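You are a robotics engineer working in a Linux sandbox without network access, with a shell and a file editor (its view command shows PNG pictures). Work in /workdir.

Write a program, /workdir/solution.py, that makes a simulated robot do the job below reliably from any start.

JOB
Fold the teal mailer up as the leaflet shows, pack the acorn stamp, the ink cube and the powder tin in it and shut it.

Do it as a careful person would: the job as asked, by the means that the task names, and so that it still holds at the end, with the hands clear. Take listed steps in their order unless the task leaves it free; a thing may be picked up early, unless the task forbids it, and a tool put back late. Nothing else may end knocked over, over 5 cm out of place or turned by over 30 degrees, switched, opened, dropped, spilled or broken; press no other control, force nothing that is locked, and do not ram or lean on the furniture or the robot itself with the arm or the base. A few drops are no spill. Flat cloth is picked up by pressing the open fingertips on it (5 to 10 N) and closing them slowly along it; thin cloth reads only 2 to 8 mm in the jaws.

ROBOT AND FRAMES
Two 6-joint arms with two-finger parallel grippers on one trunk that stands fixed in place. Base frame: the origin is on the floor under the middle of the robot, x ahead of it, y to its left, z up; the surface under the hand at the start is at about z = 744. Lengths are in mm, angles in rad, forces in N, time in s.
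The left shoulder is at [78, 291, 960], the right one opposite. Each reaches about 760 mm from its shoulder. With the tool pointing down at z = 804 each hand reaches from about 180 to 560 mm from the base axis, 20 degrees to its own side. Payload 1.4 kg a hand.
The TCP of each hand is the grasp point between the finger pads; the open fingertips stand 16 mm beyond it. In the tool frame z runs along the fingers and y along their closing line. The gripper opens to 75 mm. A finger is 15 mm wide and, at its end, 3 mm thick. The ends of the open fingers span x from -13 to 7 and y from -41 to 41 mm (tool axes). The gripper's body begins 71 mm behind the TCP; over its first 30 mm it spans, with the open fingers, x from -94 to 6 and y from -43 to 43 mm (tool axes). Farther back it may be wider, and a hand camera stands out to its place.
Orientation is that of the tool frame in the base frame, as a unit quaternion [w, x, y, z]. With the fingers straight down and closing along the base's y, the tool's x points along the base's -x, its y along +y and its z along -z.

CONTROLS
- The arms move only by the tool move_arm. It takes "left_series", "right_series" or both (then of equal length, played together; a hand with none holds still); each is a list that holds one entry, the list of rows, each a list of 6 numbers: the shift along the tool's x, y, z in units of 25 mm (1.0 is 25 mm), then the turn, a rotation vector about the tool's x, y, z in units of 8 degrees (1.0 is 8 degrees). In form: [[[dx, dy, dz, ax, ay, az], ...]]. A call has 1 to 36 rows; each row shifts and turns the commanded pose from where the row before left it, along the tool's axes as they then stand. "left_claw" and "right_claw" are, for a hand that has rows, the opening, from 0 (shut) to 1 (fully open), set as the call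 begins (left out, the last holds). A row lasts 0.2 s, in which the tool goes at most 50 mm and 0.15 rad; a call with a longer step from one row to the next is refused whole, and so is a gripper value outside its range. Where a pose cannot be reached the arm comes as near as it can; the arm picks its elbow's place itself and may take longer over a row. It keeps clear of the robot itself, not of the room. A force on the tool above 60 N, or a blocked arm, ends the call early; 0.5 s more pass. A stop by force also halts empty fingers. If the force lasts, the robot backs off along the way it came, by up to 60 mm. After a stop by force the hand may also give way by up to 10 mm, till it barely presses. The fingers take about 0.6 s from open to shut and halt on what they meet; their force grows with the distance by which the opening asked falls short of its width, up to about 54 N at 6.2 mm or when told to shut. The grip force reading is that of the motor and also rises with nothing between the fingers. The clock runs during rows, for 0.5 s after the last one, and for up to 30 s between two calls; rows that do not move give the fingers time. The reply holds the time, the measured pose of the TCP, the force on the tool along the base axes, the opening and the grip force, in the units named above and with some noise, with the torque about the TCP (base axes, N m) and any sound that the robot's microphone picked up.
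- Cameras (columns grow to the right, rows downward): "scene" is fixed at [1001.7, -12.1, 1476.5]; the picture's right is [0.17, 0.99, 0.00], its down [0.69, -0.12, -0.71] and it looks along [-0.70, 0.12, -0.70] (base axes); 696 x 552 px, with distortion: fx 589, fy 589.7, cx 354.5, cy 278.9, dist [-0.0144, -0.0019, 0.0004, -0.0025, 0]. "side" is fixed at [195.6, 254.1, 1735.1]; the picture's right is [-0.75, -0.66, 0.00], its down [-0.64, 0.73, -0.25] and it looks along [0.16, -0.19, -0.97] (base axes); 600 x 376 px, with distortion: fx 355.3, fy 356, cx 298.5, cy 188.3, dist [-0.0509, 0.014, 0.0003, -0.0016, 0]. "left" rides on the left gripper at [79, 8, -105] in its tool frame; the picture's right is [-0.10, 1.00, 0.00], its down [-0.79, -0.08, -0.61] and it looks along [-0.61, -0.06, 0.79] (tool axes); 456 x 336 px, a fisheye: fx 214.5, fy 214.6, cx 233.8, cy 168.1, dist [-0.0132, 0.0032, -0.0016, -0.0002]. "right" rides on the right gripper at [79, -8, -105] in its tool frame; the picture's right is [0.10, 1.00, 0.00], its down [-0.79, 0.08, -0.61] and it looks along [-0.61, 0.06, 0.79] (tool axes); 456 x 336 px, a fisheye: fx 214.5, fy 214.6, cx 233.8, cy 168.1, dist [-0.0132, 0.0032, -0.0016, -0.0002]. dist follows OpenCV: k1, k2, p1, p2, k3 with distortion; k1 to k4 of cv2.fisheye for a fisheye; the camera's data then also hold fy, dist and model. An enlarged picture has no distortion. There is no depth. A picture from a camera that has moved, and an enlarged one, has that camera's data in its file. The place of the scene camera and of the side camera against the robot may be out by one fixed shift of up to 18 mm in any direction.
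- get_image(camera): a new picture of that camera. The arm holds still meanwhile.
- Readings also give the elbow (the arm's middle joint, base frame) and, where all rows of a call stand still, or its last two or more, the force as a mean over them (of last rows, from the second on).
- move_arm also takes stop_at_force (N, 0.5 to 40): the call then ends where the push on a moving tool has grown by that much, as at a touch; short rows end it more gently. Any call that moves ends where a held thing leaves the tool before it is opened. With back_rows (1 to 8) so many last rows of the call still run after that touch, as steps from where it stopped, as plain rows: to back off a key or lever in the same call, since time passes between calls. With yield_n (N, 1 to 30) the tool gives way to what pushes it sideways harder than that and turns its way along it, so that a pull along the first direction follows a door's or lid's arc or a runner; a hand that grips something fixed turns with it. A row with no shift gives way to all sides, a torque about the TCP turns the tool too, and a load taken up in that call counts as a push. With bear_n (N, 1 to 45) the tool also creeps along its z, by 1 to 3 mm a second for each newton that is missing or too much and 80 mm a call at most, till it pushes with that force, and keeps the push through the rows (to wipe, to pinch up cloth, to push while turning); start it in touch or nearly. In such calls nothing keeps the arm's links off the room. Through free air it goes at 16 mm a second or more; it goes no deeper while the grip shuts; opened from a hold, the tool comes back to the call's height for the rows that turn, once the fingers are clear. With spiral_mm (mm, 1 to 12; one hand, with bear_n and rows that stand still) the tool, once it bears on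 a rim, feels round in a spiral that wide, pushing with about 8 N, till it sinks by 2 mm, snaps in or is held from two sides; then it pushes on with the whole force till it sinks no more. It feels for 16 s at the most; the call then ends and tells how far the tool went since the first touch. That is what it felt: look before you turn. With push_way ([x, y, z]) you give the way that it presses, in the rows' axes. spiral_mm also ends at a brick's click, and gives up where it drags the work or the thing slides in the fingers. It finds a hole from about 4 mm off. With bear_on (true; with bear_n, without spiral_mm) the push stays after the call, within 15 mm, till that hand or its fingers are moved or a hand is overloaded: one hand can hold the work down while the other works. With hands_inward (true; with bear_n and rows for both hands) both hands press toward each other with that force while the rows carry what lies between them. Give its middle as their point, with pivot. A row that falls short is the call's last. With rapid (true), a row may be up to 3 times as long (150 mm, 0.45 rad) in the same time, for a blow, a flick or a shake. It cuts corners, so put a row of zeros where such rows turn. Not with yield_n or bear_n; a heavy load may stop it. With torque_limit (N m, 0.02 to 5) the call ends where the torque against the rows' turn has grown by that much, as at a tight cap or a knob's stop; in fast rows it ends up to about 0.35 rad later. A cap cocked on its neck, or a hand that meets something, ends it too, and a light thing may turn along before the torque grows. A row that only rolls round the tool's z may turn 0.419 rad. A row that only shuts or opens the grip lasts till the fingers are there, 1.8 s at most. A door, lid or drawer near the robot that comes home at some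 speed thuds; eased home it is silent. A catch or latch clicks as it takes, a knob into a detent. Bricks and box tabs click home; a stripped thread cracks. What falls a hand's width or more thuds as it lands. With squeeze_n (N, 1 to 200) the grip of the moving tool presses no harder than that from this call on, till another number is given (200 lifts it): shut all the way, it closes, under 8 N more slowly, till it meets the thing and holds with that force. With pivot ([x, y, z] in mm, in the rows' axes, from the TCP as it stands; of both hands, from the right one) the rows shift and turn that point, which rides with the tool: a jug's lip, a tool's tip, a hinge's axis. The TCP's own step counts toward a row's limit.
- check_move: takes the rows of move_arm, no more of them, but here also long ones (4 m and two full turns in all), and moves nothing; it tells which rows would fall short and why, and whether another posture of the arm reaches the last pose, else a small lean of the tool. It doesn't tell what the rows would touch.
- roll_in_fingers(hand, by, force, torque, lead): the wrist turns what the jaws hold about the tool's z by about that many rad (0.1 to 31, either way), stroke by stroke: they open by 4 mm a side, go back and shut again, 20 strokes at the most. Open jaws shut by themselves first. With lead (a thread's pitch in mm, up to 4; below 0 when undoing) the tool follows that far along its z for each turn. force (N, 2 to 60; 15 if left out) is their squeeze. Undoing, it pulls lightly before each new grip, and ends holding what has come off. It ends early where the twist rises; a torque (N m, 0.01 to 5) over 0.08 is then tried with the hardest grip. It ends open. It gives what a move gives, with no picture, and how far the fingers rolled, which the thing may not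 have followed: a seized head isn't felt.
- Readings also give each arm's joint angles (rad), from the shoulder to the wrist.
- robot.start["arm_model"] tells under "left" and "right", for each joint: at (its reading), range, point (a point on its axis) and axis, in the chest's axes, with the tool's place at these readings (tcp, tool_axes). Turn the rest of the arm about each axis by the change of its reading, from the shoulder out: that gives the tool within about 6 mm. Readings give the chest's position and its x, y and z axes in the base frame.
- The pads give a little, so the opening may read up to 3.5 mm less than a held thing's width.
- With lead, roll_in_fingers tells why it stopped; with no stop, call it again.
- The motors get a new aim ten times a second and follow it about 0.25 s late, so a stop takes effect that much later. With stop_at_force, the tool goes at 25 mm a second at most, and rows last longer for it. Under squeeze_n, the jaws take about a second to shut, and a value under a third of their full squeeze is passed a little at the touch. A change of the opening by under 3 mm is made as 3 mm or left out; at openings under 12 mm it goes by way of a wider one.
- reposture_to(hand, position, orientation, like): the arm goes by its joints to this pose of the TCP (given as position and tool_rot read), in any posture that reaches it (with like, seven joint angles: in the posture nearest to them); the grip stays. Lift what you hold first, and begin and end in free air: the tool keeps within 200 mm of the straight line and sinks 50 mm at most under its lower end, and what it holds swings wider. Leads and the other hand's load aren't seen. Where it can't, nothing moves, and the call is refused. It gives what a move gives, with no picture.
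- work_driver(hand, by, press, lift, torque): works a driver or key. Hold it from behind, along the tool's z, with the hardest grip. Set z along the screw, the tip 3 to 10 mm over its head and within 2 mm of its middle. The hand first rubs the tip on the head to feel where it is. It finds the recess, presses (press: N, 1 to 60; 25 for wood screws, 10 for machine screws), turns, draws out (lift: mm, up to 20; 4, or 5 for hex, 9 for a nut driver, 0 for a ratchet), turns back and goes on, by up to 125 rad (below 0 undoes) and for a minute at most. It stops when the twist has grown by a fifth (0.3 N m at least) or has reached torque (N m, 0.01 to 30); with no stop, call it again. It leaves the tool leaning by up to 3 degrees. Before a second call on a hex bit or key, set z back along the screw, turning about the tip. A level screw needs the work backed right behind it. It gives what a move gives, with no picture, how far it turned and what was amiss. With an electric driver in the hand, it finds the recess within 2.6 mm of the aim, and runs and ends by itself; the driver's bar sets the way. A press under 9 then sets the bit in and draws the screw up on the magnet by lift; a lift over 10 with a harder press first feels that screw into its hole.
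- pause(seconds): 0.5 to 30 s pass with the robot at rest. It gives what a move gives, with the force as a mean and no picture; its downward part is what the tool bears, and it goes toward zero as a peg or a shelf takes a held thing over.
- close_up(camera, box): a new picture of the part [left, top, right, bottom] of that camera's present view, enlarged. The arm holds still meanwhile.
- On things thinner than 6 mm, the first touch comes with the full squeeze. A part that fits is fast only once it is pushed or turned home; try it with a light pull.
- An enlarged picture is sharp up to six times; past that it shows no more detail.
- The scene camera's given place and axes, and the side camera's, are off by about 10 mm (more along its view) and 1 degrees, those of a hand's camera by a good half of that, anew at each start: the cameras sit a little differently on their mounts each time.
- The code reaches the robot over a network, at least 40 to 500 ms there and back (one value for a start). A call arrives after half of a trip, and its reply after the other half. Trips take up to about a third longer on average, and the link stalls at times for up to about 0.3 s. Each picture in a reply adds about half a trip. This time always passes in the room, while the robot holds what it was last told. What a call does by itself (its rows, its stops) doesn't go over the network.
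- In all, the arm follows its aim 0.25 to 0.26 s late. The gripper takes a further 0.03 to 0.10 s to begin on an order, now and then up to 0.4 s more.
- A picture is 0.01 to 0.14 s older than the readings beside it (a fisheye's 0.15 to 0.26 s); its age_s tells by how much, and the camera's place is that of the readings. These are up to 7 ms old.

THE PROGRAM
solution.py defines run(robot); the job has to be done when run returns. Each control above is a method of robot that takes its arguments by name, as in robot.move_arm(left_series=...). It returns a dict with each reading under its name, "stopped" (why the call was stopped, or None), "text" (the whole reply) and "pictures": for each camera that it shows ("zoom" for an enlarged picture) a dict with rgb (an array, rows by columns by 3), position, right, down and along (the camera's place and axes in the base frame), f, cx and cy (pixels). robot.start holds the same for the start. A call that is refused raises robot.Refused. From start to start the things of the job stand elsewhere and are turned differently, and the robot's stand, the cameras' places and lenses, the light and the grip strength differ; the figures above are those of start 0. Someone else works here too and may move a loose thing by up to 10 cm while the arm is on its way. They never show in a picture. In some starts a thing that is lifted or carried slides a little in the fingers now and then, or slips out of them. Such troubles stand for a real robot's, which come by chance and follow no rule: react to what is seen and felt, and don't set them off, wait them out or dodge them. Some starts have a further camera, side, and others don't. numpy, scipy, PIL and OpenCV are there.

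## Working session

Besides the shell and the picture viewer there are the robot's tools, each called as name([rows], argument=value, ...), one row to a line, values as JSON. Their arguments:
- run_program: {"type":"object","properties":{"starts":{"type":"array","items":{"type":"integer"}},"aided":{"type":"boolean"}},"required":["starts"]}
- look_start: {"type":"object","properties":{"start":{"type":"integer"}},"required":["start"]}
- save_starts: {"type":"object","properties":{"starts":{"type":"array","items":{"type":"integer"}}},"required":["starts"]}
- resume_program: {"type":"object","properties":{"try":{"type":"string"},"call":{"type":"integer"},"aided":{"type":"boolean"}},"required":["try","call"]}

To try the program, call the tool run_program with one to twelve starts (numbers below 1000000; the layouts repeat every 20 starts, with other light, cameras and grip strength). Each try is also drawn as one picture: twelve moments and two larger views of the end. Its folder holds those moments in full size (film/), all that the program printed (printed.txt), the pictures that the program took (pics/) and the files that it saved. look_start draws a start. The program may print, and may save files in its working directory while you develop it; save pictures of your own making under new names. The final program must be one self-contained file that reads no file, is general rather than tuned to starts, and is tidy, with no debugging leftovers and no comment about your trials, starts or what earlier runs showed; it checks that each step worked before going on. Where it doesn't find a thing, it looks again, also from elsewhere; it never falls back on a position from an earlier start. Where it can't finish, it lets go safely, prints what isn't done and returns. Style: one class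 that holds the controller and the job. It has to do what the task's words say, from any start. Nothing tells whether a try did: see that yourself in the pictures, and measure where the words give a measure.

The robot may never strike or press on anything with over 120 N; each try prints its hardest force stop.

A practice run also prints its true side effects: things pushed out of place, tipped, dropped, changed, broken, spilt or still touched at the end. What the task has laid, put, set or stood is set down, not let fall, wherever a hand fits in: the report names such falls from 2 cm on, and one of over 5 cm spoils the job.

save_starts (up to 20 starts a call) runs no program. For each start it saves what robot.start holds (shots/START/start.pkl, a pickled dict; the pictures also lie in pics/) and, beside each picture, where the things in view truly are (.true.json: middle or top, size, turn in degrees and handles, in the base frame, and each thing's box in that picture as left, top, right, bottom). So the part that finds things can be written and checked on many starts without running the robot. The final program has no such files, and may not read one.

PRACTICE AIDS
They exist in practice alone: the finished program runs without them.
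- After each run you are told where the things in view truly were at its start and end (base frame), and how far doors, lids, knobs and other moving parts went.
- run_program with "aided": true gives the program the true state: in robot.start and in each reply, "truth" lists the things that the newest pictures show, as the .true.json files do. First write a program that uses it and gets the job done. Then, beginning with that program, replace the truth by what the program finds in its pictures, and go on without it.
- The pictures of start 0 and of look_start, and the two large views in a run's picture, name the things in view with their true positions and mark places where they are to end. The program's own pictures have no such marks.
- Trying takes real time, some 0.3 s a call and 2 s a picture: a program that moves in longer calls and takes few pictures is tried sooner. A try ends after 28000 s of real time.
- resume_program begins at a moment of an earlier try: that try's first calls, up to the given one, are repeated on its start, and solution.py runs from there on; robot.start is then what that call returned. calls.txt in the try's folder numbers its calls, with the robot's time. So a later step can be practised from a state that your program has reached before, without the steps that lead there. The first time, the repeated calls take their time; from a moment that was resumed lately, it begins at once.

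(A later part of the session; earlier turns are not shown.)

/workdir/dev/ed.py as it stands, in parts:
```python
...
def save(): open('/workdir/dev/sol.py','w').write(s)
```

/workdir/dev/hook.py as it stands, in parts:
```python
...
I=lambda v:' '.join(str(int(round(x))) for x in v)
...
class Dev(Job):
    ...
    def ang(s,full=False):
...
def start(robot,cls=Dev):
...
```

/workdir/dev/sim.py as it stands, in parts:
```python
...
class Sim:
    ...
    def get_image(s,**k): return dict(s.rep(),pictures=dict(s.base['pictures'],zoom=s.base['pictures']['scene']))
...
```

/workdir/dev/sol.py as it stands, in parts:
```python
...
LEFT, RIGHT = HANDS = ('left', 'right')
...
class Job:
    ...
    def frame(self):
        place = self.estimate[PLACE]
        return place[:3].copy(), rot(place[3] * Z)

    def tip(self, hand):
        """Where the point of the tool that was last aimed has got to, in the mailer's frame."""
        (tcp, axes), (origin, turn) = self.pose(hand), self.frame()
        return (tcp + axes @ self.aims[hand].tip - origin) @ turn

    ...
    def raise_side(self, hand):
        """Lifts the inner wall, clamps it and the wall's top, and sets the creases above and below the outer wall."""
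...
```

```bash
cd /workdir; sed -n 735,905p dev/sol.py; sed -n 1600,1665p dev/sol.py
```

```text
        x, y, _, yaw = self.estimate[PLACE]
        return vec(x, y, (np.degrees(yaw) + 270) % 360 - 270)

    def cramp(self, places):
        """By how much the base plate would be in the way of the hand in front, or of the rising panels."""
        x = self.laid(places, [(25, -111), (-118, -108), (-143, -94), (-218, -48)])[0]
        return (vec(40, 0, 0, 0) + self.plate - x).max(1).clip(0)

    def best_place(self, outline, wish, spread):
        """The place nearest to `wish` that has room for this outline and for the hand in front, and a free way there."""
        places = np.stack(np.meshgrid(np.arange(262, 470, 4.), np.arange(40, 280, 10.), np.arange(-96, -58, 4.)), -1)
        places = np.vstack([self.place(), places.reshape(-1, 3)])
        core = outline.clip(None, (230, 243, 0))
        cost = np.square((places - wish) / spread).sum(1) + 3 * self.cramp(places) ** 2
        cost += np.square(self.cramp(places - 30 * X) / 8)
        cost += np.interp(self.clearance(places, core), [2, 4], [300, 0])
        touches = [self.clearance(places, outline.clip(None, (230, y, 0))) < 3 for y in range(247, 270, 5)]
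        cost += 20 * np.maximum.accumulate(touches).sum(0)
        cost += np.interp(self.clearance(places, outline), [4, 10, 22], [35, 7, 0])
        for part in (.35, .7):
            cost += 40 * (self.clearance(places[0] + part * (places - places[0]), core) < 2)
        return places[cost.argmin()]

    def survey(self):
        cameras = []
        for hand, places in ((RIGHT, (-70,)), (LEFT, (120, 320))):
            self.park(OTHER[hand])
            for y in places:
                for x, lean in ((350, -22), (440, 18)):
                    self.go(hand, Aim(vec(x, y, self.frame()[0][2] + 170), leaning(lean, 0, -X), TIP, ZERO), claw=0)
                    cameras.append(self.develop(self.picture(hand)))
        self.chart(cameras)

    def haul(self, hand, goal):
        """Slides the mailer over the table to a place, by the hand that pinches it."""
        origin, way, aim = self.frame()[0], goal - self.place(), self.aims[hand]
        shift, turn, before = way * (1, 1, 0), np.radians(way) * Z, self.lag(hand, aim)
        self.go(hand, *[aim._replace(point=origin + shift * t + rot(turn * t) @ (aim.point - origin), axes=rot(turn * t) @ aim.axes)
                        for t in np.linspace(0, 1, 3 + int(np.linalg.norm(way * (1, 1, 2)) / 12))], step=15)
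        self.catch_up(hand, before)
        self.estimate[PLACE] += [*shift, turn[2]]
        self.loosen(5)

    def catch_up(self, hand, allowed=ZERO):
        """Aims farther for a moment, until a hand that trails over the table is there."""
        goal = self.aims[hand]
        for _ in range(3):
            lag = (self.lag(hand, goal) - allowed) * (1, 1, 0)
            if np.linalg.norm(lag) < 3 or self.load(hand) > 22:
                break
            self.go(hand, self.aims[hand]._replace(point=self.aims[hand].point + .8 * lag), step=8)
        self.go(hand, goal, step=10)

    def pushes(self, nook, goal):
        """Pushes at one nook: how far each would leave the mailer from the goal, its hand, stroke and outcome."""
        spot, (heading, leeway, run_up) = vec(*nook[:2], 0), nook[2:]
        start, landing = (self.aim(spot - back * compass(heading), np.eye(3)).point for back in (0, run_up))
        room = min(12, *self.clearance(np.array([self.place(), goal]), RIM))
        if self.clearance(landing[None], [ZERO]) < 5:
            return
        for angle in self.place()[2] + heading + np.linspace(-leeway, leeway, 9):
            yaw = self.place()[2]
            for length in range(5, 160, 5):
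                arm, end = rot(np.radians(yaw) * Z) @ (spot - 55 * Y), start + length * compass(angle)
                yaw += np.degrees(5 * np.cross(arm, compass(angle))[2] / (130 ** 2 + arm @ arm))
                place = vec(*(end - rot(np.radians(yaw) * Z) @ spot)[:2], yaw)
                reach, hand = min((np.linalg.norm(([landing, end] - arm['point'][0])[:, :2], axis=1).max(), hand)
                                  for hand, arm in self.arms.items())
                if abs(angle - yaw - heading) > leeway + 5 or min(landing[0], end[0]) < 215 or reach > 660:
                    break
                cramped = max(0, room - self.clearance(place[None], RIM)[0])
                yield np.linalg.norm((goal - place) * (1, .8, 2.3)) + 2 * cramped, nook, hand, end - start, place

    def shove(self, nook, hand, stroke, place):
        """Sets a fingertip on the table at a nook of the flat mailer and slides it along, unless it sticks."""
        self.park(OTHER[hand])
        spot, run_up = vec(*nook[:2], -2), nook[4] * compass(nook[2])
        outward = (self.aim(spot, np.eye(3)).point + stroke / 2 - self.arms[hand]['point'][0]) * (1, 1, 0)
        reach = np.linalg.norm(outward) + abs(stroke @ unit(outward)) / 2
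        outward, stroke = [unit(outward), stroke] @ self.frame()[1]
        lean = np.interp(reach, [420, 660], [28, 45], left=0)
        axes = facing(outward * sin(lean) - Z * cos(lean), -outward)
        spot, force = spot + 6.7 * sin(lean) * Z, 3 * unit(stroke) - 5 * Z
        self.to(hand, axes, spot - run_up + 60 * Z, claw=0)
        self.look(hand)
        self.to(hand, axes, spot - run_up + 8 * Z)
        self.go(hand, self.aim(spot - run_up, axes, -4 * Z), self.aim(spot, axes, 3 * unit(run_up) - 5 * Z),
                self.aim(spot + unit(stroke), axes, force), step=7)
        for part in np.linspace(0, 1, 2 + int(np.linalg.norm(stroke) / 25))[1:]:
            self.go(hand, self.aim(spot + part * stroke, axes, force), step=7)
            if self.load(hand) > 24:
                break
        self.catch_up(hand)
        self.shift(hand, 6 * Z - 4 * unit(stroke), 110 * Z, step=20)
        self.estimate[PLACE] += part * vec(*(place - self.place())[:2], 0, np.radians(place - self.place())[2])
        if not self.look(hand, 4 + np.linalg.norm(stroke) / 8, search=True):
            self.inspect(hand)

    def lay_out(self):
        """Pushes the flat mailer, bit by bit, to where both hands can work on it."""
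        if self.room is None:
            self.scan(THINGS)
            self.survey()
        goal = self.best_place(np.vstack([RIM, (25, -119, 0), (-25, -119, 0)]), vec(380, 130, -84), vec(30, 60, 12))
        nooks = list(NOOKS)
        for count in range(14):
            before = self.place()
            best = min((push for nook in nooks for push in self.pushes(nook, goal)), key=lambda push: push[0], default=None)
            miss = np.linalg.norm((goal - before) / (6, 12, 3)) + self.cramp(before[None])[0] / 3
            if best is None or miss < 1.5 + count / 10:
                break
            self.shove(*best[1:])
            if np.linalg.norm(self.place() - before) < np.linalg.norm(best[-1] - before) / 4 - 1:
                nooks.remove(best[1])
        if np.linalg.norm((goal - self.place()) / (6, 12, 3)) > 5:
            raise Trouble("the mailer doesn't slide into place")

    # ---- Ways to handle card

    def hold(self, hand, x, y, force, axes):
        """Presses the mailer on the table with the shut fingertips."""
        self.to(hand, axes, (x, y, 90), claw=0)
        self.look(hand)
        point = vec(x, y, 1.5 + abs(axes[2]) @ (6.7, 2.5, 0))
        self.to(hand, axes, point + 12 * Z)
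        self.go(hand, *[self.aim(point, axes, force * part) for part in (0, .3, .6, 1)], step=10)

    def hold_floor(self, hand):
        k = SIDE[hand]
        if not self.aims[hand].force.any():
            self.hold(hand, 25 * k, 0, vec(-2 * k, 0, -36), leaning(-35 * k, 8, k * X))

    def pinch(self, hand, aim):
        """Shuts the fingers at an aim; says whether card is between them."""
        self.go(hand, *[aim] * 4, claw=0)
        return 1 < self.gap(hand) < 5

    def unhold(self, hand, height=85):
        self.shift(hand, ZERO, step=12)
        self.shift(hand, height * Z)

    def lever_up(self, hand, hinge, way, radius, angle, camera, claw, tilt, push, veer=0):
        """Sets a fingertip against the cut edge of a flat panel and swings the panel up by that edge.

        Once the edge is off the table, the hand leans aside by `veer`.
        """
        def at(point, force=ZERO, lifted=0):
            axes = leaning(tilt * way[0] + np.interp(lifted, [4, 24], [0, veer]), tilt * way[1], camera)
            return self.aim(point, axes, force, pad(axes, way, claw) - 6 * X * (veer > 0))

        edge = hinge - radius * way - Z
        start = edge - np.clip(at(edge).point[0] - 195, 6, 11) * way
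        self.go(hand, at(edge + 60 * Z, lifted=24), claw=claw)
        self.go(hand, at(start + 25 * Z))
        self.look(hand)
        self.go(hand, at(start + 8 * Z))
        hinge, edge, start = np.array([hinge, edge, start]) + min(0, self.lag(hand, self.aims[hand])[2] + 1) * Z
        self.go(hand, at(start), at(start + 2 * way, -4 * Z), at(edge, 7 * way - 4 * Z), at(edge, push * way - 2 * Z), step=5)
        arc = {t: swung(way, t) for t in range(2, angle + 1, 2)}
        self.go(hand, *[at(hinge - Z - radius * inward, push * inward + 1.8 * onward, t)
                        for t, (inward, onward) in arc.items()], step=8)
        self.go(hand, at(hinge + unit(self.tip(hand) - hinge) * (radius + 12), lifted=angle), step=15)

    def sweep(self, hand, axes, tip, hinge, way, radius, start, end, deep=0, push=0, **options):
        """Follows a panel's edge round its hinge, with the fingers `deep` past the edge."""
        fingers, aims = unit(way * (axes[:, 2] @ way) + Z * axes[2, 2]), []
        for t in np.linspace(start, end, int(abs(start - end) / 8) + 2):
            inward, onward = swung(way, t)
            point = hinge - radius * inward + deep * (fingers if fingers @ onward < 0 else inward) - 1.5 * onward
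            aims.append(self.aim(point, axes, push * (onward + max(0, cos(t)) * inward), tip))
        self.go(hand, *aims, step=15, **options)
            if not 66 < self.fold('lid') < 88.5:
                break
        if self.fold('lid') < 85:
            raise Trouble("the lid doesn't stay shut")

    def let_go(self):
        """Eases the hands off whatever they touch, the harder pressing one last, and parks them."""
        for hand in sorted(HANDS, key=lambda hand: np.linalg.norm(self.aims[hand].force)):
            tcp, axes = self.pose(hand)
            self.aims[hand] = Aim(tcp + axes @ TIP, axes, TIP, ZERO)
            with suppress(Trouble):
                self.grip(hand, min(1, (self.gap(hand) + 10) / 75), step=12, squeeze_n=200)
                back = -70 * axes[:, 2] @ self.frame()[1] * (self.tip(hand)[2] < 170)
                self.shift(hand, back, back + max(0, 150 - self.tip(hand)[2] - back[2]) * Z)
            with suppress(Trouble):
                self.park(hand)

    def attempt(self, step, tries=3):
        """Takes a step; after a mishap it lets go, looks at the mailer anew and tries again."""
        for number in range(tries):
            try:
                if number and self.room is not None:
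                    self.play = 15. * (self.play > 0)
                    self.inspect(LEFT, 15)
                    self.park(LEFT)
                return step()
            except Trouble:
                self.let_go()
                if number == tries - 1:
                    raise

    def steps(self):
        yield 'find the mailer', self.find_mailer
        yield 'lay the mailer out', self.lay_out
        yield 'raise the front wall', self.raise_front
        yield 'raise the back wall', self.raise_back
        yield 'crease the front wall', self.crease_front
        for hand in (RIGHT, LEFT):
            yield f'fold the {hand} ears', partial(self.fold_ears, hand)
        yield 'square the walls', self.square_walls
        for hand in HANDS:
            yield f'raise the {hand} side', partial(self.raise_side, hand)
            yield f'crease the {hand} side', partial(self.crease_side, hand)
            yield f'roll the {hand} side', partial(self.roll_side, hand)
        yield 'find the things', self.ready_box
        for name in THINGS:
            yield f'pack the {name}', partial(self.pack, name)
        yield 'shut the lid', self.shut_lid

    def run(self):
        todo = dict(self.steps())
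        try:
            for name, step in list(todo.items()):
                self.attempt(step)
                del todo[name]
        except Trouble as trouble:
            print(f'Stopped: {trouble}. Not done: {", ".join(todo)}.')
        self.let_go()


def run(robot):
    Job(robot).run()
```

```bash
cd /workdir; sed -n 60,72p runs/100_start192/out.txt | cut -c1-250; sed -n 188,200p runs/100_start192/out.txt | cut -c1-250; sed -n 238,252p runs/100_start192/calls.txt | cut -c1-400; ls runs/100_start192 | head -30
```

```text
 818#62 L 137 125 61 e 2 -1 0 F 1 2 0 g0 | 
 819 look20 L 0.94  d -2 5 1 -1 tip 4 8 4
 820#64 L 136 128 12 e 1 2 2 F 0 -1 0 g0 | 
 821#65 L 116 115 1 e 9 -2 0 F 5 4 4 g0 | 
 824#66 L 105 105 2 e 6 -1 0 F 4 4 3 g0 | X=386 Y=200
 785#67 L 101 103 2 e 7 -3 0 F 5 3 3 g0 | X=384 Y=202
 785#68 L 101 103 1 e 8 -5 0 F 4 1 4 g0 | 
 785#69 L 100 104 1 e 9 -7 0 F 4 -1 5 g0 | 
 786#70 L 102 103 2 e 3 -3 0 F 2 3 5 g0 | 
 828#71 L 99 104 111 e 0 -2 0 F 3 3 -1 g0 | X=382 Y=204
 830 look21 L 0.96  d 3 0 0 -1 tip -1 -1 0
   X=382 Y=204 Z=747 yaw=-87
== 2 raise the front wall, from call 73
 1057#186 R 55 -48 22 e -2 -6 -2 F -2 3 -1 g0 | fw=81 rfe=170
 1078#187 R 111 -23 26 e -6 4 4 F -3 3 -2 g0 | rfe=89
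 1079#188 R 160 -1 67 e 0 -1 -3 F 1 -2 -1 g0 | 
   fw=80 rfe=89 lfe=-38 bw=81 rbe=87 lbe=-38 l=-23 X=401 Y=204 Z=747 yaw=-85
== 6 fold the left ears, from call 189
 1039#190 L -23 3 6 e 2 2 1 F -2 -2 6 g0 | X=403 Y=202
 1039#191 L -22 1 89 e 2 0 -2 F 0 0 -1 g0 | 
 1040#192 L -129 -19 149 e 1 1 -1 F -1 3 1 g0 | 
 1040 look36 L 0.94  d 6 -3 0 0 tip -4 -6 0 lfe=-34(-38) rfe=83(89)
 1041#194 L -199 -18 108 e 1 2 -2 F 2 -4 0 g0 | 
 1042#195 R 23 0 89 e -2 0 -1 F 6 -6 0 g0 | 
 1042 look37 R 0.90  d -2 -1 0 0 tip -1 2 0 rbe=91(87)
 1042#197 R 25 1 18 e 0 1 0 F 2 -3 1 g0 | 
238 468.3 s move_arm
239 472.2 s move_arm
240 473.7 s move_arm
241 476.4 s move_arm
242 478.2 s move_arm
243 481.1 s move_arm
244 482.2 s reposture_to
245 483.2 s reposture_to
246 486.3 s move_arm
247 487.4 s reposture_to
248 488.4 s reposture_to
249 488.7 s close_up
250 490.3 s move_arm
251 492.4 s move_arm
252 494.1 s move_arm
c043.png
c051.png
c059.png
calls.txt
ck_113_207.2.pkl
ck_137_261.4.pkl
ck_160_304.0.pkl
ck_189_365.3.pkl
ck_218_425.5.pkl
ck_227_443.9.pkl
ck_28_46.0.pkl
ck_73_118.9.pkl
film
film.png
find012.pkl
find013.pkl
find014.pkl
find015.pkl
find016.pkl
find017.pkl
look001.pkl
look002.pkl
look003.pkl
look004.pkl
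look005.pkl
look006.pkl
look007.pkl
look008.pkl
look009.pkl
look010.pkl
```

```bash
cd /workdir; for s in 193 194 197; do awk '/^== 8/,/^== 9/' runs/100_start$s/out.txt | tail -n 9 | cut -c1-200; done; sed -n 197,203p runs/100_start192/out.txt | cut -c1-200; ls runs/100_start192/film runs/100_start192/pics | head -60; cat dev/exp.py | head -120
```

```text
 1124#262 L -151 -9 75 e 1 -1 2 F 0 0 0 g34 | lwt=10 liw=15
 1125#263 L -139 -9 39 e 1 -1 2 F 0 0 0 g34 | low=36
 1126#264 L -140 -9 39 e 0 -1 1 F -1 0 2 g2 | low=43 lwt=6 liw=3
 1127#265 L -151 -10 11 e 3 -2 2 F -5 0 8 g2 | low=8 lwt=104
 1128#266 L -144 -9 36 e -1 -1 2 F 1 4 0 g2 | low=34 lwt=57
 1129#267 L -143 -9 36 e 0 -1 1 F 1 1 0 g37 | low=32 lwt=53 liw=7
 1130#268 L -142 -29 116 e 0 0 1 F 0 0 -3 g37 | 
   fw=91 rfe=88 bw=87 rbe=86 low=32 l=-29 lbe=84 lwt=53 lfe=88 liw=7 X=377 Y=161 Z=748 yaw=-78
== 9 crease the left side, from call 269
 1124#214 L -151 -8 73 e 1 0 1 F 0 -1 0 g34 | low=40 lwt=18 liw=5
 1125#215 L -142 -9 38 e -2 -1 1 F 0 -1 2 g34 | low=38
 1126#216 L -142 -10 38 e -2 -2 0 F 0 -3 1 g2 | low=40 lwt=10 liw=0
 1127#217 L -152 -9 13 e 2 -1 4 F -4 0 11 g3 | low=10 lwt=90 liw=16
 1128#218 L -145 -8 35 e -2 0 1 F 1 7 -1 g2 | low=34 lwt=56 liw=3
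 1129#219 L -144 -8 35 e -1 0 1 F 0 0 0 g37 | lwt=46
 1130#220 L -143 -29 115 e 0 0 0 F -1 -1 -2 g37 | 
   fw=91 rfe=87 bw=87 rbe=88 lfe=88 low=34 lwt=46 lbe=83 liw=3 l=-30 rlw=-2 X=383 Y=128 Z=737 yaw=-82
== 9 crease the left side, from call 221
 1124#267 L -149 -7 74 e 2 1 1 F -1 -2 0 g34 | low=41
 1125#268 L -140 -8 37 e 0 0 0 F 0 -3 1 g34 | 
 1126#269 L -140 -7 38 e 1 1 1 F -1 1 1 g2 | lwt=7 liw=2
 1127#270 L -151 -7 10 e 2 1 1 F -5 -2 4 g2 | bw=86 low=7 lwt=103 liw=4
 1128#271 L -145 -6 34 e -2 2 0 F 0 1 0 g2 | low=32 lwt=58
 1129#272 L -144 -6 34 e -1 2 0 F -1 0 0 g37 | lwt=52 liw=8
 1130#273 L -142 -29 114 e 1 0 0 F -1 1 -3 g37 | 
   rfe=88 fw=90 rbe=85 bw=86 lfe=87 low=32 lwt=52 lbe=86 liw=8 l=-28 X=374 Y=127 Z=742 yaw=-82
== 9 crease the left side, from call 274
 1041#194 L -199 -18 108 e 1 2 -2 F 2 -4 0 g0 | 
 1042#195 R 23 0 89 e -2 0 -1 F 6 -6 0 g0 | 
 1042 look37 R 0.90  d -2 -1 0 0 tip -1 2 0 rbe=91(87)
 1042#197 R 25 1 18 e 0 1 0 F 2 -3 1 g0 | 
 1042#198 R 33 -11 -13 e 8 -11 -18 F -1 2 36 g0 | 
 1063#199 L -195 97 56 e -5 7 -4 F 6 -7 1 g0 GIVE 0 7 | 
 1064 look38 L 0.94  d 2 4 0 0 tip 6 -1 1 rbe=91(87)
runs/100_start192/film:
00_0s.png
01_37s.png
02_61s.png
03_99s.png
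04_128s.png
05_193s.png
06_245s.png
07_342s.png
08_424s.png
09_584s.png
10_684s.png
11_788s.png

runs/100_start192/pics:
000_left.json
000_left.png
000_right.json
000_right.png
000_scene.json
000_scene.png
000_side.json
000_side.png
003_left.json
003_left.png
004_left.json
004_left.png
007_zoom.json
007_zoom.png
008_left.json
008_left.png
011_left.json
011_left.png
013_left.json
013_left.png
016_left.json
016_left.png
018_left.json
018_left.png
022_zoom.json
022_zoom.png
023_right.json
023_right.png
026_right.json
026_right.png
029_right.json
029_right.png
031_right.json
031_right.png
034_right.json
034_right.png
038_right.json
038_right.png
040_right.json
040_right.png
044_right.json
044_right.png
047_right.json
047_right.png
051_left.json
from hook import *
class D2(Dev):
    mid=False
    def raise_lid(s): s.mid or super().raise_lid()
    def fold_right_wing(s): s.mid or super().fold_right_wing()
    def fold_left_wing(s): s.mid or super().fold_left_wing()
    def bend_flap(s):
        if s.mid: s.mid=False;s.folds[NUMBER['lid']]=s.keep;return
        super().bend_flap();s.readings=s.robot.pause(seconds=.5);d=s.state();d.update(mid=True,keep=s.fold('lid'),folds=s.folds.copy());d['folds'][NUMBER['lid']]=0
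        pickle.dump(d,open(f'ck_{s.n}_{s.readings["clock"]}.pkl','wb'));print('== hand over from call',s.n)
def run(robot): play(start(robot,D2),LAST)
LAST=None
```

View /workdir/runs/100_start192/film.png

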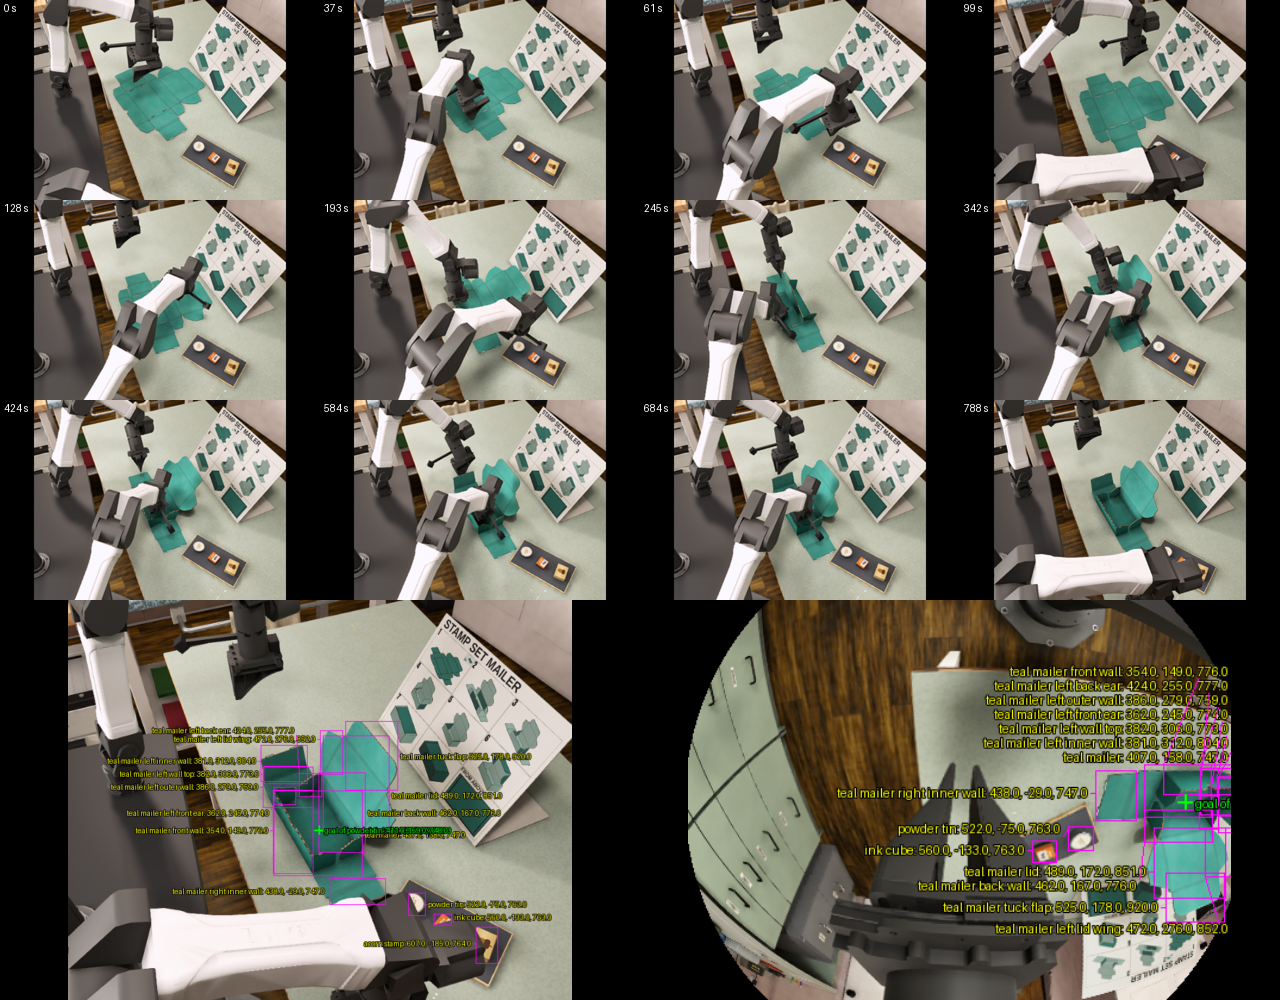

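```bash
cd /workdir; cat dev/devmode dev/final; cat > solution.py <<'E'
from PIL import Image
def run(robot):
    print(robot.start['text'])
    for c in ('scene','side','left','right'):
        try:
            r=robot.get_image(camera=c)
        except Exception as e:
            print(e); continue
        Image.fromarray(r['pictures'][c]['rgb']).save(f'm_{c}.png')
    for t in r.get('truth',[]):
        if t.get('name')=='teal mailer': print(t)
E
```

```text
#!/bin/bash
cp /workdir/dev/stub.py /workdir/solution.py
#!/bin/bash
grep -v 'self.debug = ' /workdir/dev/sol.py > /workdir/solution.py
```

resume_program(try="100_start192", call=243, aided=true)

```text
start 192: the program ran to its end; ended at 484 s after 4 calls; force stops 1, the hardest at 60 N; side effects: so mailer is still touched; so mailer left side is still touched; so mailer left roll is still touched; so mailer left inner is still touched; so mailer left dust is still touched; picture: runs/101_start192/film.png
truly, at the start (base frame, mm): teal mailer middle [387.0, 248.0, 747.0], turned -73.0 degrees; acorn stamp middle [585.0, -158.0, 764.0], turned -137.0 degrees; teal mailer inside top [391.0, 249.0, 748.0], turned -73.0 degrees; ink cube middle [540.0, -105.0, 763.0], turned -151.0 degrees; powder tin middle [504.0, -46.0, 763.0], turned -133.0 degrees; teal mailer front wall middle [308.0, 224.0, 747.0], turned to 0.0 degrees (shut 90.0, open 0.0); teal mailer right front ear middle [343.0, 113.0, 747.0], turned to -0.0 degrees (shut 90.0, open 0.0); teal mailer left front ear middle [275.0, 335.0, 747.0], turned to -0.0 degrees (shut 90.0, open 0.0); teal mailer right outer wall middle [423.0, 128.0, 747.0], turned to -0.0 degrees (shut 90.0, open 0.0); teal mailer back wall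 middle [466.0, 272.0, 747.0], turned to -0.0 degrees (shut 90.0, open 0.0); teal mailer left outer wall middle [350.0, 367.0, 747.0], turned to -0.0 degrees (shut 90.0, open 0.0); teal mailer right wall top middle [433.0, 97.0, 747.0], turned to 0.0 degrees (shut 90.0, open 0.0); teal mailer left wall top middle [341.0, 398.0, 747.0], turned to 0.0 degrees (shut 90.0, open 0.0); teal mailer right back ear middle [499.0, 161.0, 747.0], turned to 0.0 degrees (shut 90.0, open 0.0); teal mailer left back ear middle [431.0, 383.0, 747.0], turned to 0.0 degrees (shut 90.0, open 0.0); teal mailer right inner wall middle [442.0, 67.0, 747.0], turned to 0.0 degrees (shut 90.0, open 0.0)
truly, at the end (base frame, mm): teal mailer middle [411.0, 177.0, 747.0], turned -82.0 degrees; acorn stamp middle [594.0, -169.0, 764.0], turned -136.0 degrees; teal mailer inside top [415.0, 177.0, 749.0], turned -82.0 degrees; ink cube middle [548.0, -116.0, 763.0], turned -150.0 degrees; powder tin middle [511.0, -58.0, 763.0], turned -132.0 degrees; teal mailer left wall top middle [390.0, 329.0, 760.0], turned to 71.0 degrees (shut 90.0, open 0.0); teal mailer left inner wall middle [390.0, 330.0, 792.0], turned to 7.9 degrees (shut 90.0, open 0.0); teal mailer left outer wall middle [394.0, 300.0, 752.0], turned to 9.6 degrees (shut 90.0, open 0.0); teal mailer front wall middle [358.0, 170.0, 776.0], turned to 91.5 degrees (shut 90.0, open 0.0); teal mailer right front ear middle [394.0, 81.0, 774.0], turned to 88.6 degrees (shut 90.0, open 0.0); teal mailer left front ear middle [369.0, 265.0, 774.0], turned to 87.6 degrees (shut 90.0, open 0.0); teal mailer left back ear middle [427.0, 273.0, 774.0], turned to 89.4 degrees (shut 90.0, open 0.0); teal mailer back wall middle [463.0,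 184.0, 776.0], turned to 92.0 degrees (shut 90.0, open 0.0); teal mailer right back ear middle [452.0, 88.0, 774.0], turned to 87.2 degrees (shut 90.0, open 0.0); teal mailer right outer wall middle [427.0, 53.0, 747.0], turned to 0.4 degrees (shut 90.0, open 0.0); teal mailer left lid wing middle [466.0, 291.0, 855.0], turned to -0.7 degrees (shut 90.0, open 0.0)
truly, parts that move: teal mailer front wall turns from 90 (shut) to 0 (open) degrees: 0 at the start, 0 to 161.1 on the way, 91.5 at the end; teal mailer right front ear turns from 90 (shut) to 0 (open) degrees: -0 at the start, -77.5 to 170.3 on the way, 88.6 at the end; teal mailer left front ear turns from 90 (shut) to 0 (open) degrees: -0 at the start, -77.5 to 169.2 on the way, 87.6 at the end; teal mailer right outer wall turns from 90 (shut) to 0 (open) degrees: -0 at the start, -0 to 1.4 on the way, 0.4 at the end; teal mailer back wall turns from 90 (shut) to 0 (open) degrees: -0 at the start, -0 to 161.6 on the way, 92 at the end; teal mailer left outer wall turns from 90 (shut) to 0 (open) degrees: -0 at the start, -0 to 40.1 on the way, 9.6 at the end; teal mailer right wall top turns from 90 (shut) to 0 (open) degrees: 0 at the start, 0 to 0 on the way, -0 at the end; teal mailer left wall top turns from 90 (shut) to 0 (open) degrees: 0 at the start, 0 to 71.2 on the way, 71 at the end
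clock: 481.1
left_position: [385.0, 329.6, 778.2]
left_tool_rot: [0.158, -0.11, 0.981, 0.013]
left_force: [-0.1, 0.7, 0.3]
left_ft_torque: [-0.82, -0.32, -0.17]
left_finger_gap: 3.5
left_finger_force: 54.5
left_joint angles: [-0.093, 0.389, 0.0, 2.239, 0.197, 1.602, 0.127]
left_elbow: [180.1, 311.0, 1204.0]
right_position: [402.9, 151.1, 767.0]
right_tool_rot: [-0.221, 0.717, -0.646, -0.142]
right_force: [1.3, -3.7, 14.5]
right_ft_torque: [-0.03, 0.12, 0.0]
right_finger_gap: 0.0
right_finger_force: 0.0
right_joint angles: [0.897, 1.059, 0.0, 1.122, 0.485, 1.321, -0.716]
right_elbow: [216.3, -104.0, 1088.8]
left joints allow a turn about the tool's z of: [2.269, -1.92]
chest position: [-0.2, -0.2, 960.0]
chest axes: [[1.0, -0.0003, 0.0002], [0.0003, 1.0, 0.0001], [-0.0002, -0.0001, 1.0]]
stops so far: 1, the hardest at 60 N
stopped in row 10 (right hand): the force on the tool passed its limit at 60 N (the readings are from after the stop); the commanded pose is now the measured one
{'name': 'teal mailer', 'centre': [411.0, 177.0, 747.0], 'size': [191.0, 108.0, 3.0], 'yaw': -82.0, 'tilt': 0, 'foot_top_z': [745.0, 749.0]}
```

```bash
cd /workdir; dev/devmode; python -c "
from PIL import Image
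ims=[Image.open(f'runs/101_start192/m_{c}.png') for c in ('scene','side','left','right')]
W=Image.new('RGB',(1400,1000))
W.paste(ims[0],(0,0));W.paste(ims[1],(700,0));W.paste(ims[2],(0,560));W.paste(ims[3],(700,560));W.save('v/a.png')"; sed -n 205,226p runs/100_start192/out.txt | cut -c1-200; sed -n 20,75p dev/sol.py
```

```text
 1066#202 L -101 20 29 e 2 1 0 F -2 3 -2 g0 GIVE 0 5 | bw=83 lbe=75
 1067#203 L -175 63 79 e 0 3 -1 F -3 6 -2 g0 | lbe=34
 1053#204 L -163 60 70 e 2 0 0 F -2 5 -1 g0 | 
 1054 look39 L 0.93  d -3 -4 0 0 tip -4 4 0 lbe=38(34) rbe=91(87)
 1055#206 L -132 57 18 e 1 -8 0 F 1 -3 1 g0 | bw=81
 1057#207 L -104 21 26 e 3 0 1 F 0 -1 0 g0 | bw=86 lbe=82
 1057#208 L -58 50 27 e 0 8 3 F 0 -3 2 g0 | bw=73 lbe=172
 1078#209 L -111 21 25 e 6 -6 3 F 1 -2 2 g0 | lbe=90
 1079#210 L -159 -1 70 e 1 -1 0 F 0 0 -3 g0 | 
 1053#211 L -165 -59 71 e 0 1 1 F -1 3 -1 g0 | 
 1054 look40 L 0.93  d -2 -1 0 0 tip 0 2 0 lbe=85(90) rbe=91(87)
 1055#213 L -110 -93 14 e -5 9 0 F -1 3 -1 g0 | lfe=-33
 1057#214 L -105 -20 25 e 3 1 1 F -1 -1 -1 g0 | fw=89 lfe=82
 1057#215 L -56 -48 23 e 1 -6 -1 F -2 2 -1 g0 | fw=82 lfe=169
 1078#216 L -112 -22 25 e 5 5 2 F -1 2 0 g0 | lfe=88
 1079#217 L -157 -1 68 e 3 -1 -2 F 1 -2 0 g0 | 
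   fw=82 rfe=89 lfe=88 bw=73 rbe=87 lbe=90 l=-23 X=404 Y=202 Z=747 yaw=-85
== 7 square the walls, from call 218
 1085#219 L -74 -92 41 e 1 -2 -1 F 0 1 -2 g0 | 
 1086#220 L -73 -59 42 e 2 -7 0 F -1 -5 1 g0 | fw=92
 1087#221 L -199 1 82 e 1 1 2 F 2 -4 0 g0 | 
 1090#222 L -190 82 59 e 0 2 -1 F 3 -4 0 g0 GIVE 0 11 | 
X, Y, Z = np.eye(3)
ZERO = np.zeros(3)
JOINTS = [0, 1, 3, 4, 5, 6]
STIFFNESS = np.array([280, 280, 280, 14.5, 12, 8]) * 1e3    # of the joints, N mm per rad
TIP = 16 * Z
# Sections through a finger in the tool frame: z, least x, inner y, outer y.
FINGER = [(16, -7, 0, 2.5), (-11, -30, 0, 7), (-42, -60, 1, 20), (-70, -94, 1, 27)]
ROUNDING = np.array([.6, -.4, 2.4])    # the rounded fingertips lie so much beyond where their outline puts them
# Balls that make up forearm, wrist and hand: how many joints move each, its middle in its link's frame, its radius.
BULK = np.array([(3, x, 0, 59 - .23 * x, 43) for x in (60, 110, 160, 210, 256)]
                + [(4, x, 0, -73, 33) for x in (0, 36, 72)]
                + [(6, -44, 0, z, 32) for z in (-95, -130, -165)] + [(6, 88, 0, -120, 18), (6, 45, 0, -122, 14)]
                + [(6, x, y, -72, 15) for x in (-8, -44, -80) for y in (-30, 30)])
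# The estimate holds 18 errors for each arm (joints, tool, base), then the mailer's x, y, z and yaw.
ERRORS = {LEFT: slice(0, 18), RIGHT: slice(18, 36)}
PLACE = slice(36, 40)
CHART = np.arange(130, 860, 2.), np.arange(-300, 600, 2.)    # the x and y of the table that are mapped
# Where a fingertip can push the flat mailer: x, y, heading, how far off that it may go, and its run-up.
NOOKS = [(0, -106, 90, 55, 16)] + [(k * x, y, 90 + k * heading, *rest) for k in (-1, 1) for x, y, heading, *rest in (
    (70, -116, 0, 20, 10), (148, -61, 45, 65, 16), (148, 61, 135, 65, 16), (108, 118, 107, 75, 28))]

STAMP, CUBE, TIN = THINGS = 'acorn stamp', 'ink cube', 'powder tin'
BLOCKS = {STAMP: ((50, 38, 20), 17), CUBE: ((36, 36, 18), 11)}    # size, and how far down it is warm in colour

Thing = namedtuple('Thing', 'match foot angle sides')
Panel = namedtuple('Panel', 'parent hinge axis outline')
Aim = namedtuple('Aim', 'point axes tip force')


def vec(*values):
    return np.array(values, float)


def unit(v):
    return v / (np.linalg.norm(v, axis=-1, keepdims=True) + 1e-12)


def sin(degrees):
    return np.sin(np.radians(degrees))


def cos(degrees):
    return np.cos(np.radians(degrees))


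def compass(degrees):
    return vec(cos(degrees), sin(degrees), 0)


def rot(vector):
    return cv2.Rodrigues(np.asarray(vector, float))[0]


def rotvec(matrix):
    return Rotation.from_matrix(matrix).as_rotvec()
```

View /workdir/v/a.png

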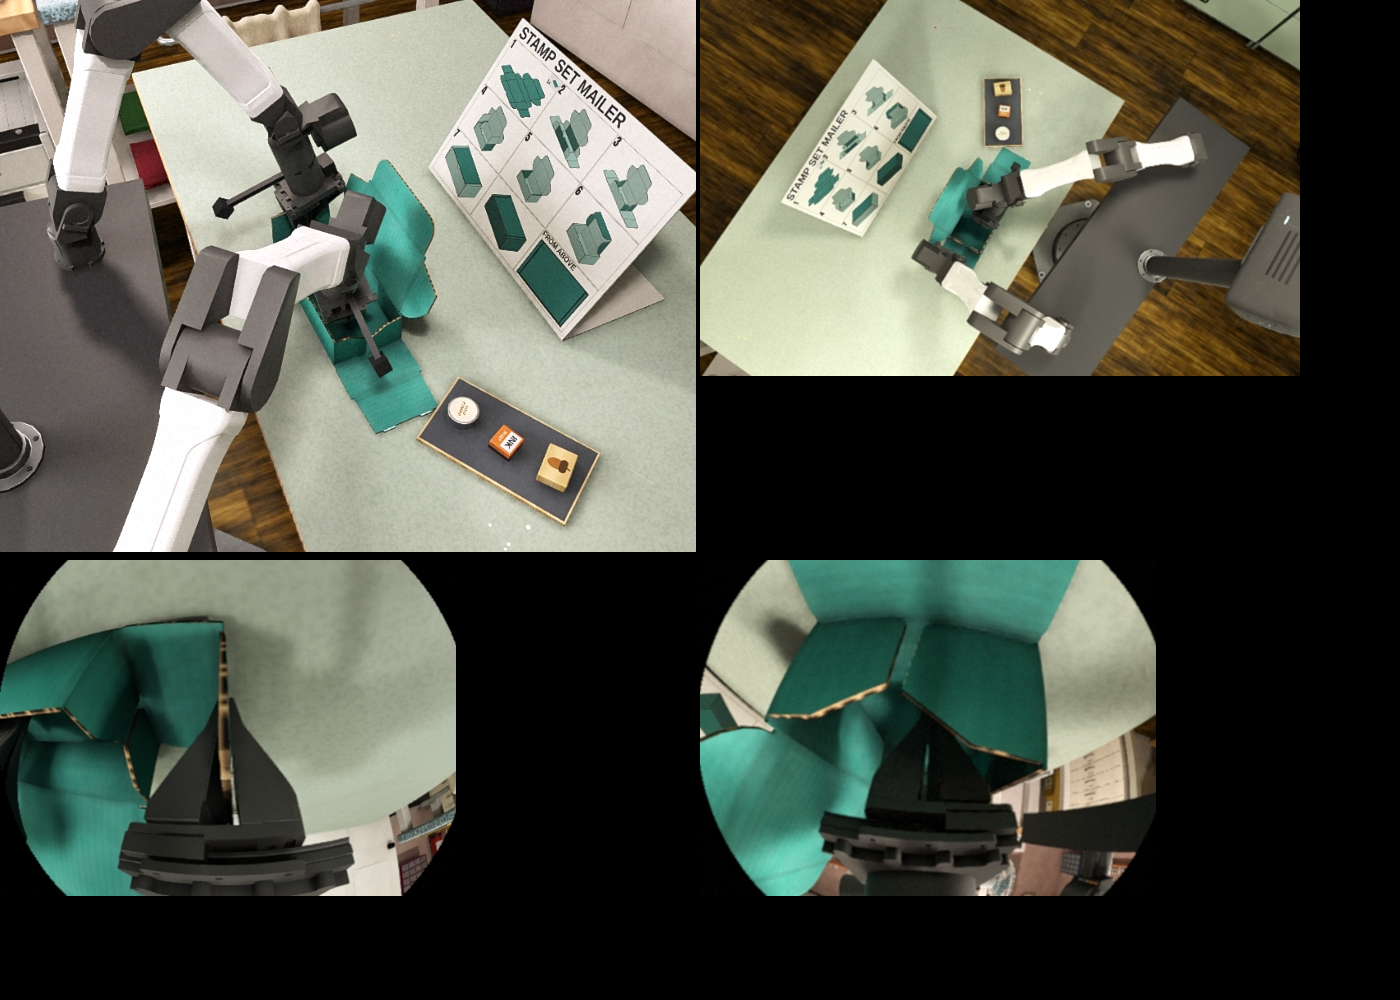

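```bash
cd /workdir; cat dev/hook.py | cut -c1-260; cat dev/stub.py
```

```text
"""development wrapper round sol.Job: logging, checkpoints, truth"""
import sys,os,glob,pickle,time
import sol
from sol import *
np.set_printoptions(precision=1,suppress=True,linewidth=200)
TN={'front':'front wall','back':'back wall','lid':'lid','tuck':'tuck flap'}
for h in HANDS: TN.update({h+' wing':h+' lid wing',h+' front ear':h+' front ear',h+' back ear':h+' back ear',h+' outer':h+' outer wall',h+' top':h+' wall top',h+' inner':h+' inner wall'})
short=lambda n:''.join(w[0] for w in n.split())
I=lambda v:' '.join(str(int(round(x))) for x in v)
class Proxy:
    def __init__(s,r,job): s.r=r;s.job=job;s.start=r.start;s.Refused=r.Refused
    def __getattr__(s,n):
        def f(**k):
            r=getattr(s.r,n)(**k);s.job.n+=1;s.job.note(r);return r
        return f
LOW={'move','go','to','shift','grip','sweep','hold','unhold','hold_floor','look','inspect','where','park','f','<lambda>'}
class Dev(Job):
    cheat=False;quiet=False
    def __init__(s,robot):
        s.n=0;s.truth={};s.old={};s.done=[];s.nl=0;super().__init__(robot);s.attach(robot);s.z0=s.truth['']['centre'][2] if s.truth else 0
    def attach(s,r): s.sim=r if type(r).__name__=='Sim' else None;s.robot=Proxy(r,s);s.note(r.start)
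    def state(s): return {k:v for k,v in s.__dict__.items() if k not in('robot','sim','labels','cam','debug')}
    def note(s,r):
        for t in r.get('truth') or []: s.truth[t['name'].replace('teal mailer','').strip()]=t
    def where(s):
        f=sys._getframe(1)
        while f.f_code.co_name in LOW: f=f.f_back
        return f.f_lineno
    def ang(s,full=False):
        if not s.truth: return ''
        d={short(k):round(t['now']) for k,t in s.truth.items() if 'now' in t}
        t=s.truth[''];d.update(zip(['X','Y','Z','yaw','tilt'],map(round,list(t['centre'])+[t['yaw'],t['tilt']])))
        Q=rot(np.radians(t['yaw'])*Z)
        for n in THINGS:
            if n in s.truth and np.linalg.norm(p:=np.subtract(s.truth[n]['centre'],t['centre'])@Q)<110: d.update(zip([n[0].upper()+c for c in 'xyzt'],map(round,[*p,s.truth[n].get('tilt',0)])))
        old={} if full else s.old;ch={k:v for k,v in d.items() if abs(v-old.get(k,0))>1};s.old={**old,**ch}
        return ' '.join(f'{k}={v}' for k,v in ch.items())+(' {'+s.sim.flush()+'}' if s.sim else '').replace(' {}','')
    def send(s,poses,options):
        r=super().send(poses,options)
        if r: print('  STOP',s.n,r[:220])
        for l in s.readings['text'].split('\n'):
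            if l.startswith('heard'): print('  ',l)
        return r
    def solve(s,h,aim):
        p=super().solve(h,aim);q=s.posture[h];t,R=s.corrected(h,*s.chain(h,q))
        s.give=np.maximum(s.give,[np.linalg.norm(t+R@aim.tip-aim.point),np.degrees(np.linalg.norm(rotvec(R@aim.axes.T)))]);return p
    give=np.zeros(2)
    def move(s,aims,*a,**k):
        s.give=np.zeros(2)
        try: super().move(aims,*a,**k)
        finally:
            o,Q=s.frame();an=s.ang();t=''
            for h in aims:
                e=s.tip(h)-(s.aims[h].point-o)@Q
                if an or not s.sim or abs(e).max()>5: t+=f' {h[0].upper()} {I(s.tip(h))} e {I(e)} F {I(s.readings[h+"_force"]@Q)} g{s.gap(h):.0f}'
            if s.give[0]>2 or s.give[1]>5: t+=' GIVE '+I(s.give)
            if t and not s.quiet: print(f' {s.where()}'+('' if s.sim else f'#{s.n}')+t,'|',an)
    def true_place(s):
        t=s.truth[''];a=np.radians(t['yaw']);a+=round((s.estimate[PLACE][3]-a)/np.pi)*np.pi
        return np.r_[t['centre'][:2],s.z0,a]
    def true_folds(s): return np.array([s.truth['']['tilt']*(s.fold('floor')>0)]+[s.truth.get(TN[n],{}).get('now',0)*(n!='back' or s.fold('floor')==0) for n in list(PANELS)[1:]])
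    def develop(s,c): return c and super().develop(c)
    def fit(s,*a): r=super().fit(*a);s.shares.append(r[4]);return r
    def look(s,name,*a,**k):
        if s.sim:
            if not s.fold('floor'): s.estimate[PLACE]=s.true_place()
            s.folds=s.true_folds();return True
        s.shares=[];pre=pickle.dumps(s.state());p0=s.estimate[PLACE].copy();t0=s.tip(name) if name in HANDS else ZERO
        ok=super().look(name,*a,**k);s.nl+=1
        pickle.dump((pre,s.raw,(name,None,a,k),s.truth),open(f'look{s.nl:03d}.pkl','wb'))
        cv2.imwrite(f's{s.nl:03d}_{s.where()}.png',s.overlay(s.raw,name))
        tf=s.true_folds() if s.truth else s.folds
        if not s.quiet: print(f' {s.where()} look{s.nl} {name[0].upper()}','/'.join('%.2f'%x for x in s.shares),'' if ok else 'BAD','d',I((s.estimate[PLACE]-p0)*[1,1,1,57]),'tip',I(s.tip(name)-t0) if name in HANDS else '',*[f'{short(n)}={s.fold(n):.0f}({tf[NUM
        return ok
    def picture(s,name,box=None):
        if s.sim: return
        class R:
            def get_image(_,**k): r=real.get_image(**k);s.raw=r['pictures'][name];return r
            def close_up(_,**k): r=real.close_up(**k);s.raw=r['pictures']['zoom'];return r
        real=s.robot;s.robot=R()
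        try: return super().picture(name,box)
        finally: s.robot=real
    def placed(s,raw,name):
        class R: get_image=staticmethod(lambda **k:dict(pictures={name:raw}))
        real=s.robot;s.robot=R
        try: return Job.picture(s,name)
        finally: s.robot=real
    def overlay(s,raw,name):
        c=s.placed(raw,name);_,_,P,_,outer=s.edges(c,s.folds);im=cv2.resize(raw['rgb'][...,::-1],None,fx=2,fy=2,interpolation=cv2.INTER_CUBIC)
        for p,o in zip(project(c,P),outer): cv2.circle(im,tuple(np.clip(p*2+1,-9,9999).astype(int).tolist()),1,(0,0,255) if o else (0,255,255),-1)
        return im
    def state(s): return {k:v for k,v in s.__dict__.items() if k not in('robot','sim','labels','cam','debug','raw')}
    def let_go(s):
        e=sys.exc_info()[1]
        if e: print('TROUBLE',s.n,e);s.troubles=getattr(s,'troubles',[])+[f'{len(s.done)}:{str(e)[:30]}'];s.shot([(-60,25),(-150,25)],260)
        super().let_go()
    def calibrate(s,h):
        if not s.sim: super().calibrate(h)
    def find_mailer(s):
        if s.sim: s.park(*HANDS);s.look(LEFT)
        else: super().find_mailer()
    def survey(s):
        if not s.sim: return super().survey()
        s.room=np.full([len(c) for c in CHART],99.)
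    def lay_out(s):
        if s.sim and os.environ.get('STAY'): return s.survey()
        super().lay_out()
    def best_place(s,*a):
        r=super().best_place(*a)
        if s.sim and os.environ.get('STAY')=='2': r=s.place()
        print('   place',I(s.place()),'->',I(r),'room',s.clearance(r[None],a[0]));return r
    def find_thing(s,c,n,*a):
        t=s.truth.get(n)
        if s.sim: return Thing(1,vec(*t['centre'][:2],s.z0+5),None if n==TIN else t['yaw'],t['size'][:2])
        r=super().find_thing(c,n,*a);s.nl+=1;pickle.dump((pickle.dumps(s.state()),s.raw,(n,a),s.truth),open(f'find{s.nl:03d}.pkl','wb'))
        print('   find',s.nl,n,r and f'{r.match:.2f} {I(r.foot[:2])} {I(r.sides)} a{r.angle and round(r.angle)}',t and I(t['centre'][:2]));return r
    def shot(s,views=((-60,25),),r=200,cam=None):
        if s.sim: return s.sim.shot('',views)
        cam=cam or ('side' if 'side' in s.cams else 'scene');c=s.cams[cam];P=s.frame()[0]+40*Z;u,v=project(c,P);r=r*c['f']/np.linalg.norm(P-c['position']);H,W=c['shape'];a=r*W/H
        s.nl+=1;cv2.imwrite(f'c{s.nl:03d}.png',s.robot.close_up(camera=cam,box=[int(max(0,u-a)),int(max(0,v-r)),int(min(W,u+a)),int(min(H,v+r))])['pictures']['zoom']['rgb'][...,::-1])
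def start(robot,cls=Dev):
    if not robot.start.get('clock'):
        j=cls(robot);j.cams={n:dict(c,rgb=0,shape=c['rgb'].shape[:2]) for n,c in robot.start['pictures'].items()};j.st={k:v for k,v in robot.start.items() if k!='pictures'};return j
    best=[]
    for f in sorted(glob.glob('/workdir/runs/*/ck_*.pkl'))[::-1]:
        if abs(float(f.split('_')[-1][:-4])-robot.start['clock'])>3: continue
        d=pickle.load(open(f,'rb'));e=max(np.abs(np.subtract(d['readings'][h+'_position'],robot.start[h+'_position'])).max() for h in HANDS);best.append((round(e/.5),len(best),f,d))
    if best and min(best)[0]<8:
        print('resume',min(best)[:3]);j=revive(min(best)[3],robot,cls);j.readings=robot.start;return j
    raise RuntimeError('no checkpoint %s %s'%(robot.start['clock'],[b[:3] for b in best]))
def revive(d,robot=None,cls=Dev):
    class R: start=d['st'];Refused=ValueError
    j=cls(R);j.__dict__.update(d);j.attach(robot or R);j.table_hue={h:v if np.ndim(v) else vec(1,1/v,1/v).astype('f4') for h,v in j.table_hue.items()};return j
def play(j,last=None,save=None):
    for i,(name,step) in enumerate(j.steps()):
        if j.done and i<=[n for n,_ in j.steps()].index(j.done[-1]): continue
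        print(f'== {i} {name}, from call {j.n}')
        try: j.attempt(step) if hasattr(j,'attempt') else step()
        except Trouble as e:
            print('FAILED',i,name,j.troubles);return False
        j.done.append(name);j.readings=j.robot.pause(seconds=.5);print('  ',j.ang(True))
        if save: save(i)
        else: pickle.dump(j.state(),open(f'ck_{j.n}_{j.readings["clock"]}.pkl','wb'))
        if i==last: break
    if last is None: j.let_go()
    print('OK to',i,'call',j.n,'clock',j.readings['clock'],getattr(j,'troubles',''));return True
import sys,io,contextlib,traceback
sys.path.insert(0,'/workdir/dev')
def run(robot):
    import exp
    o=io.StringIO()
    with contextlib.redirect_stdout(o):
        try: exp.run(robot)
        except Exception: print(traceback.format_exc())
    open('out.txt','w').write(o.getvalue())
    print(*o.getvalue().split('\n')[-3:],sep='\n')
```

```bash
cd /workdir; cp dev/exp.py dev/exp_d2.py; cat > dev/exp.py <<'E'
from hook import *
class D2(Dev):
    def send(s,poses,options):
        chunks=[poses[i:i+2] for i in range(0,len(poses),2)] if s.n==242 else [poses]
        for c in chunks:
            r=super().send(c,options)
            Q=s.frame()[1]
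            print('      n',s.n,'L',I(s.tip(LEFT)),'F',I(s.readings['left_force']@Q),'R',I(s.tip(RIGHT)),'F',I(s.readings['right_force']@Q),s.readings['right_ft_torque'],s.readings['right_joint angles'],s.ang())
            if r: return r
        return r
def run(robot):
    j=start(robot,D2);print(j.wound[RIGHT].round(3).tolist(),j.command[RIGHT][0],j.readings['right_position'])
    try: j.raise_side(LEFT)
    except Trouble as t: print(t)
E
```

```text
(no output)
```

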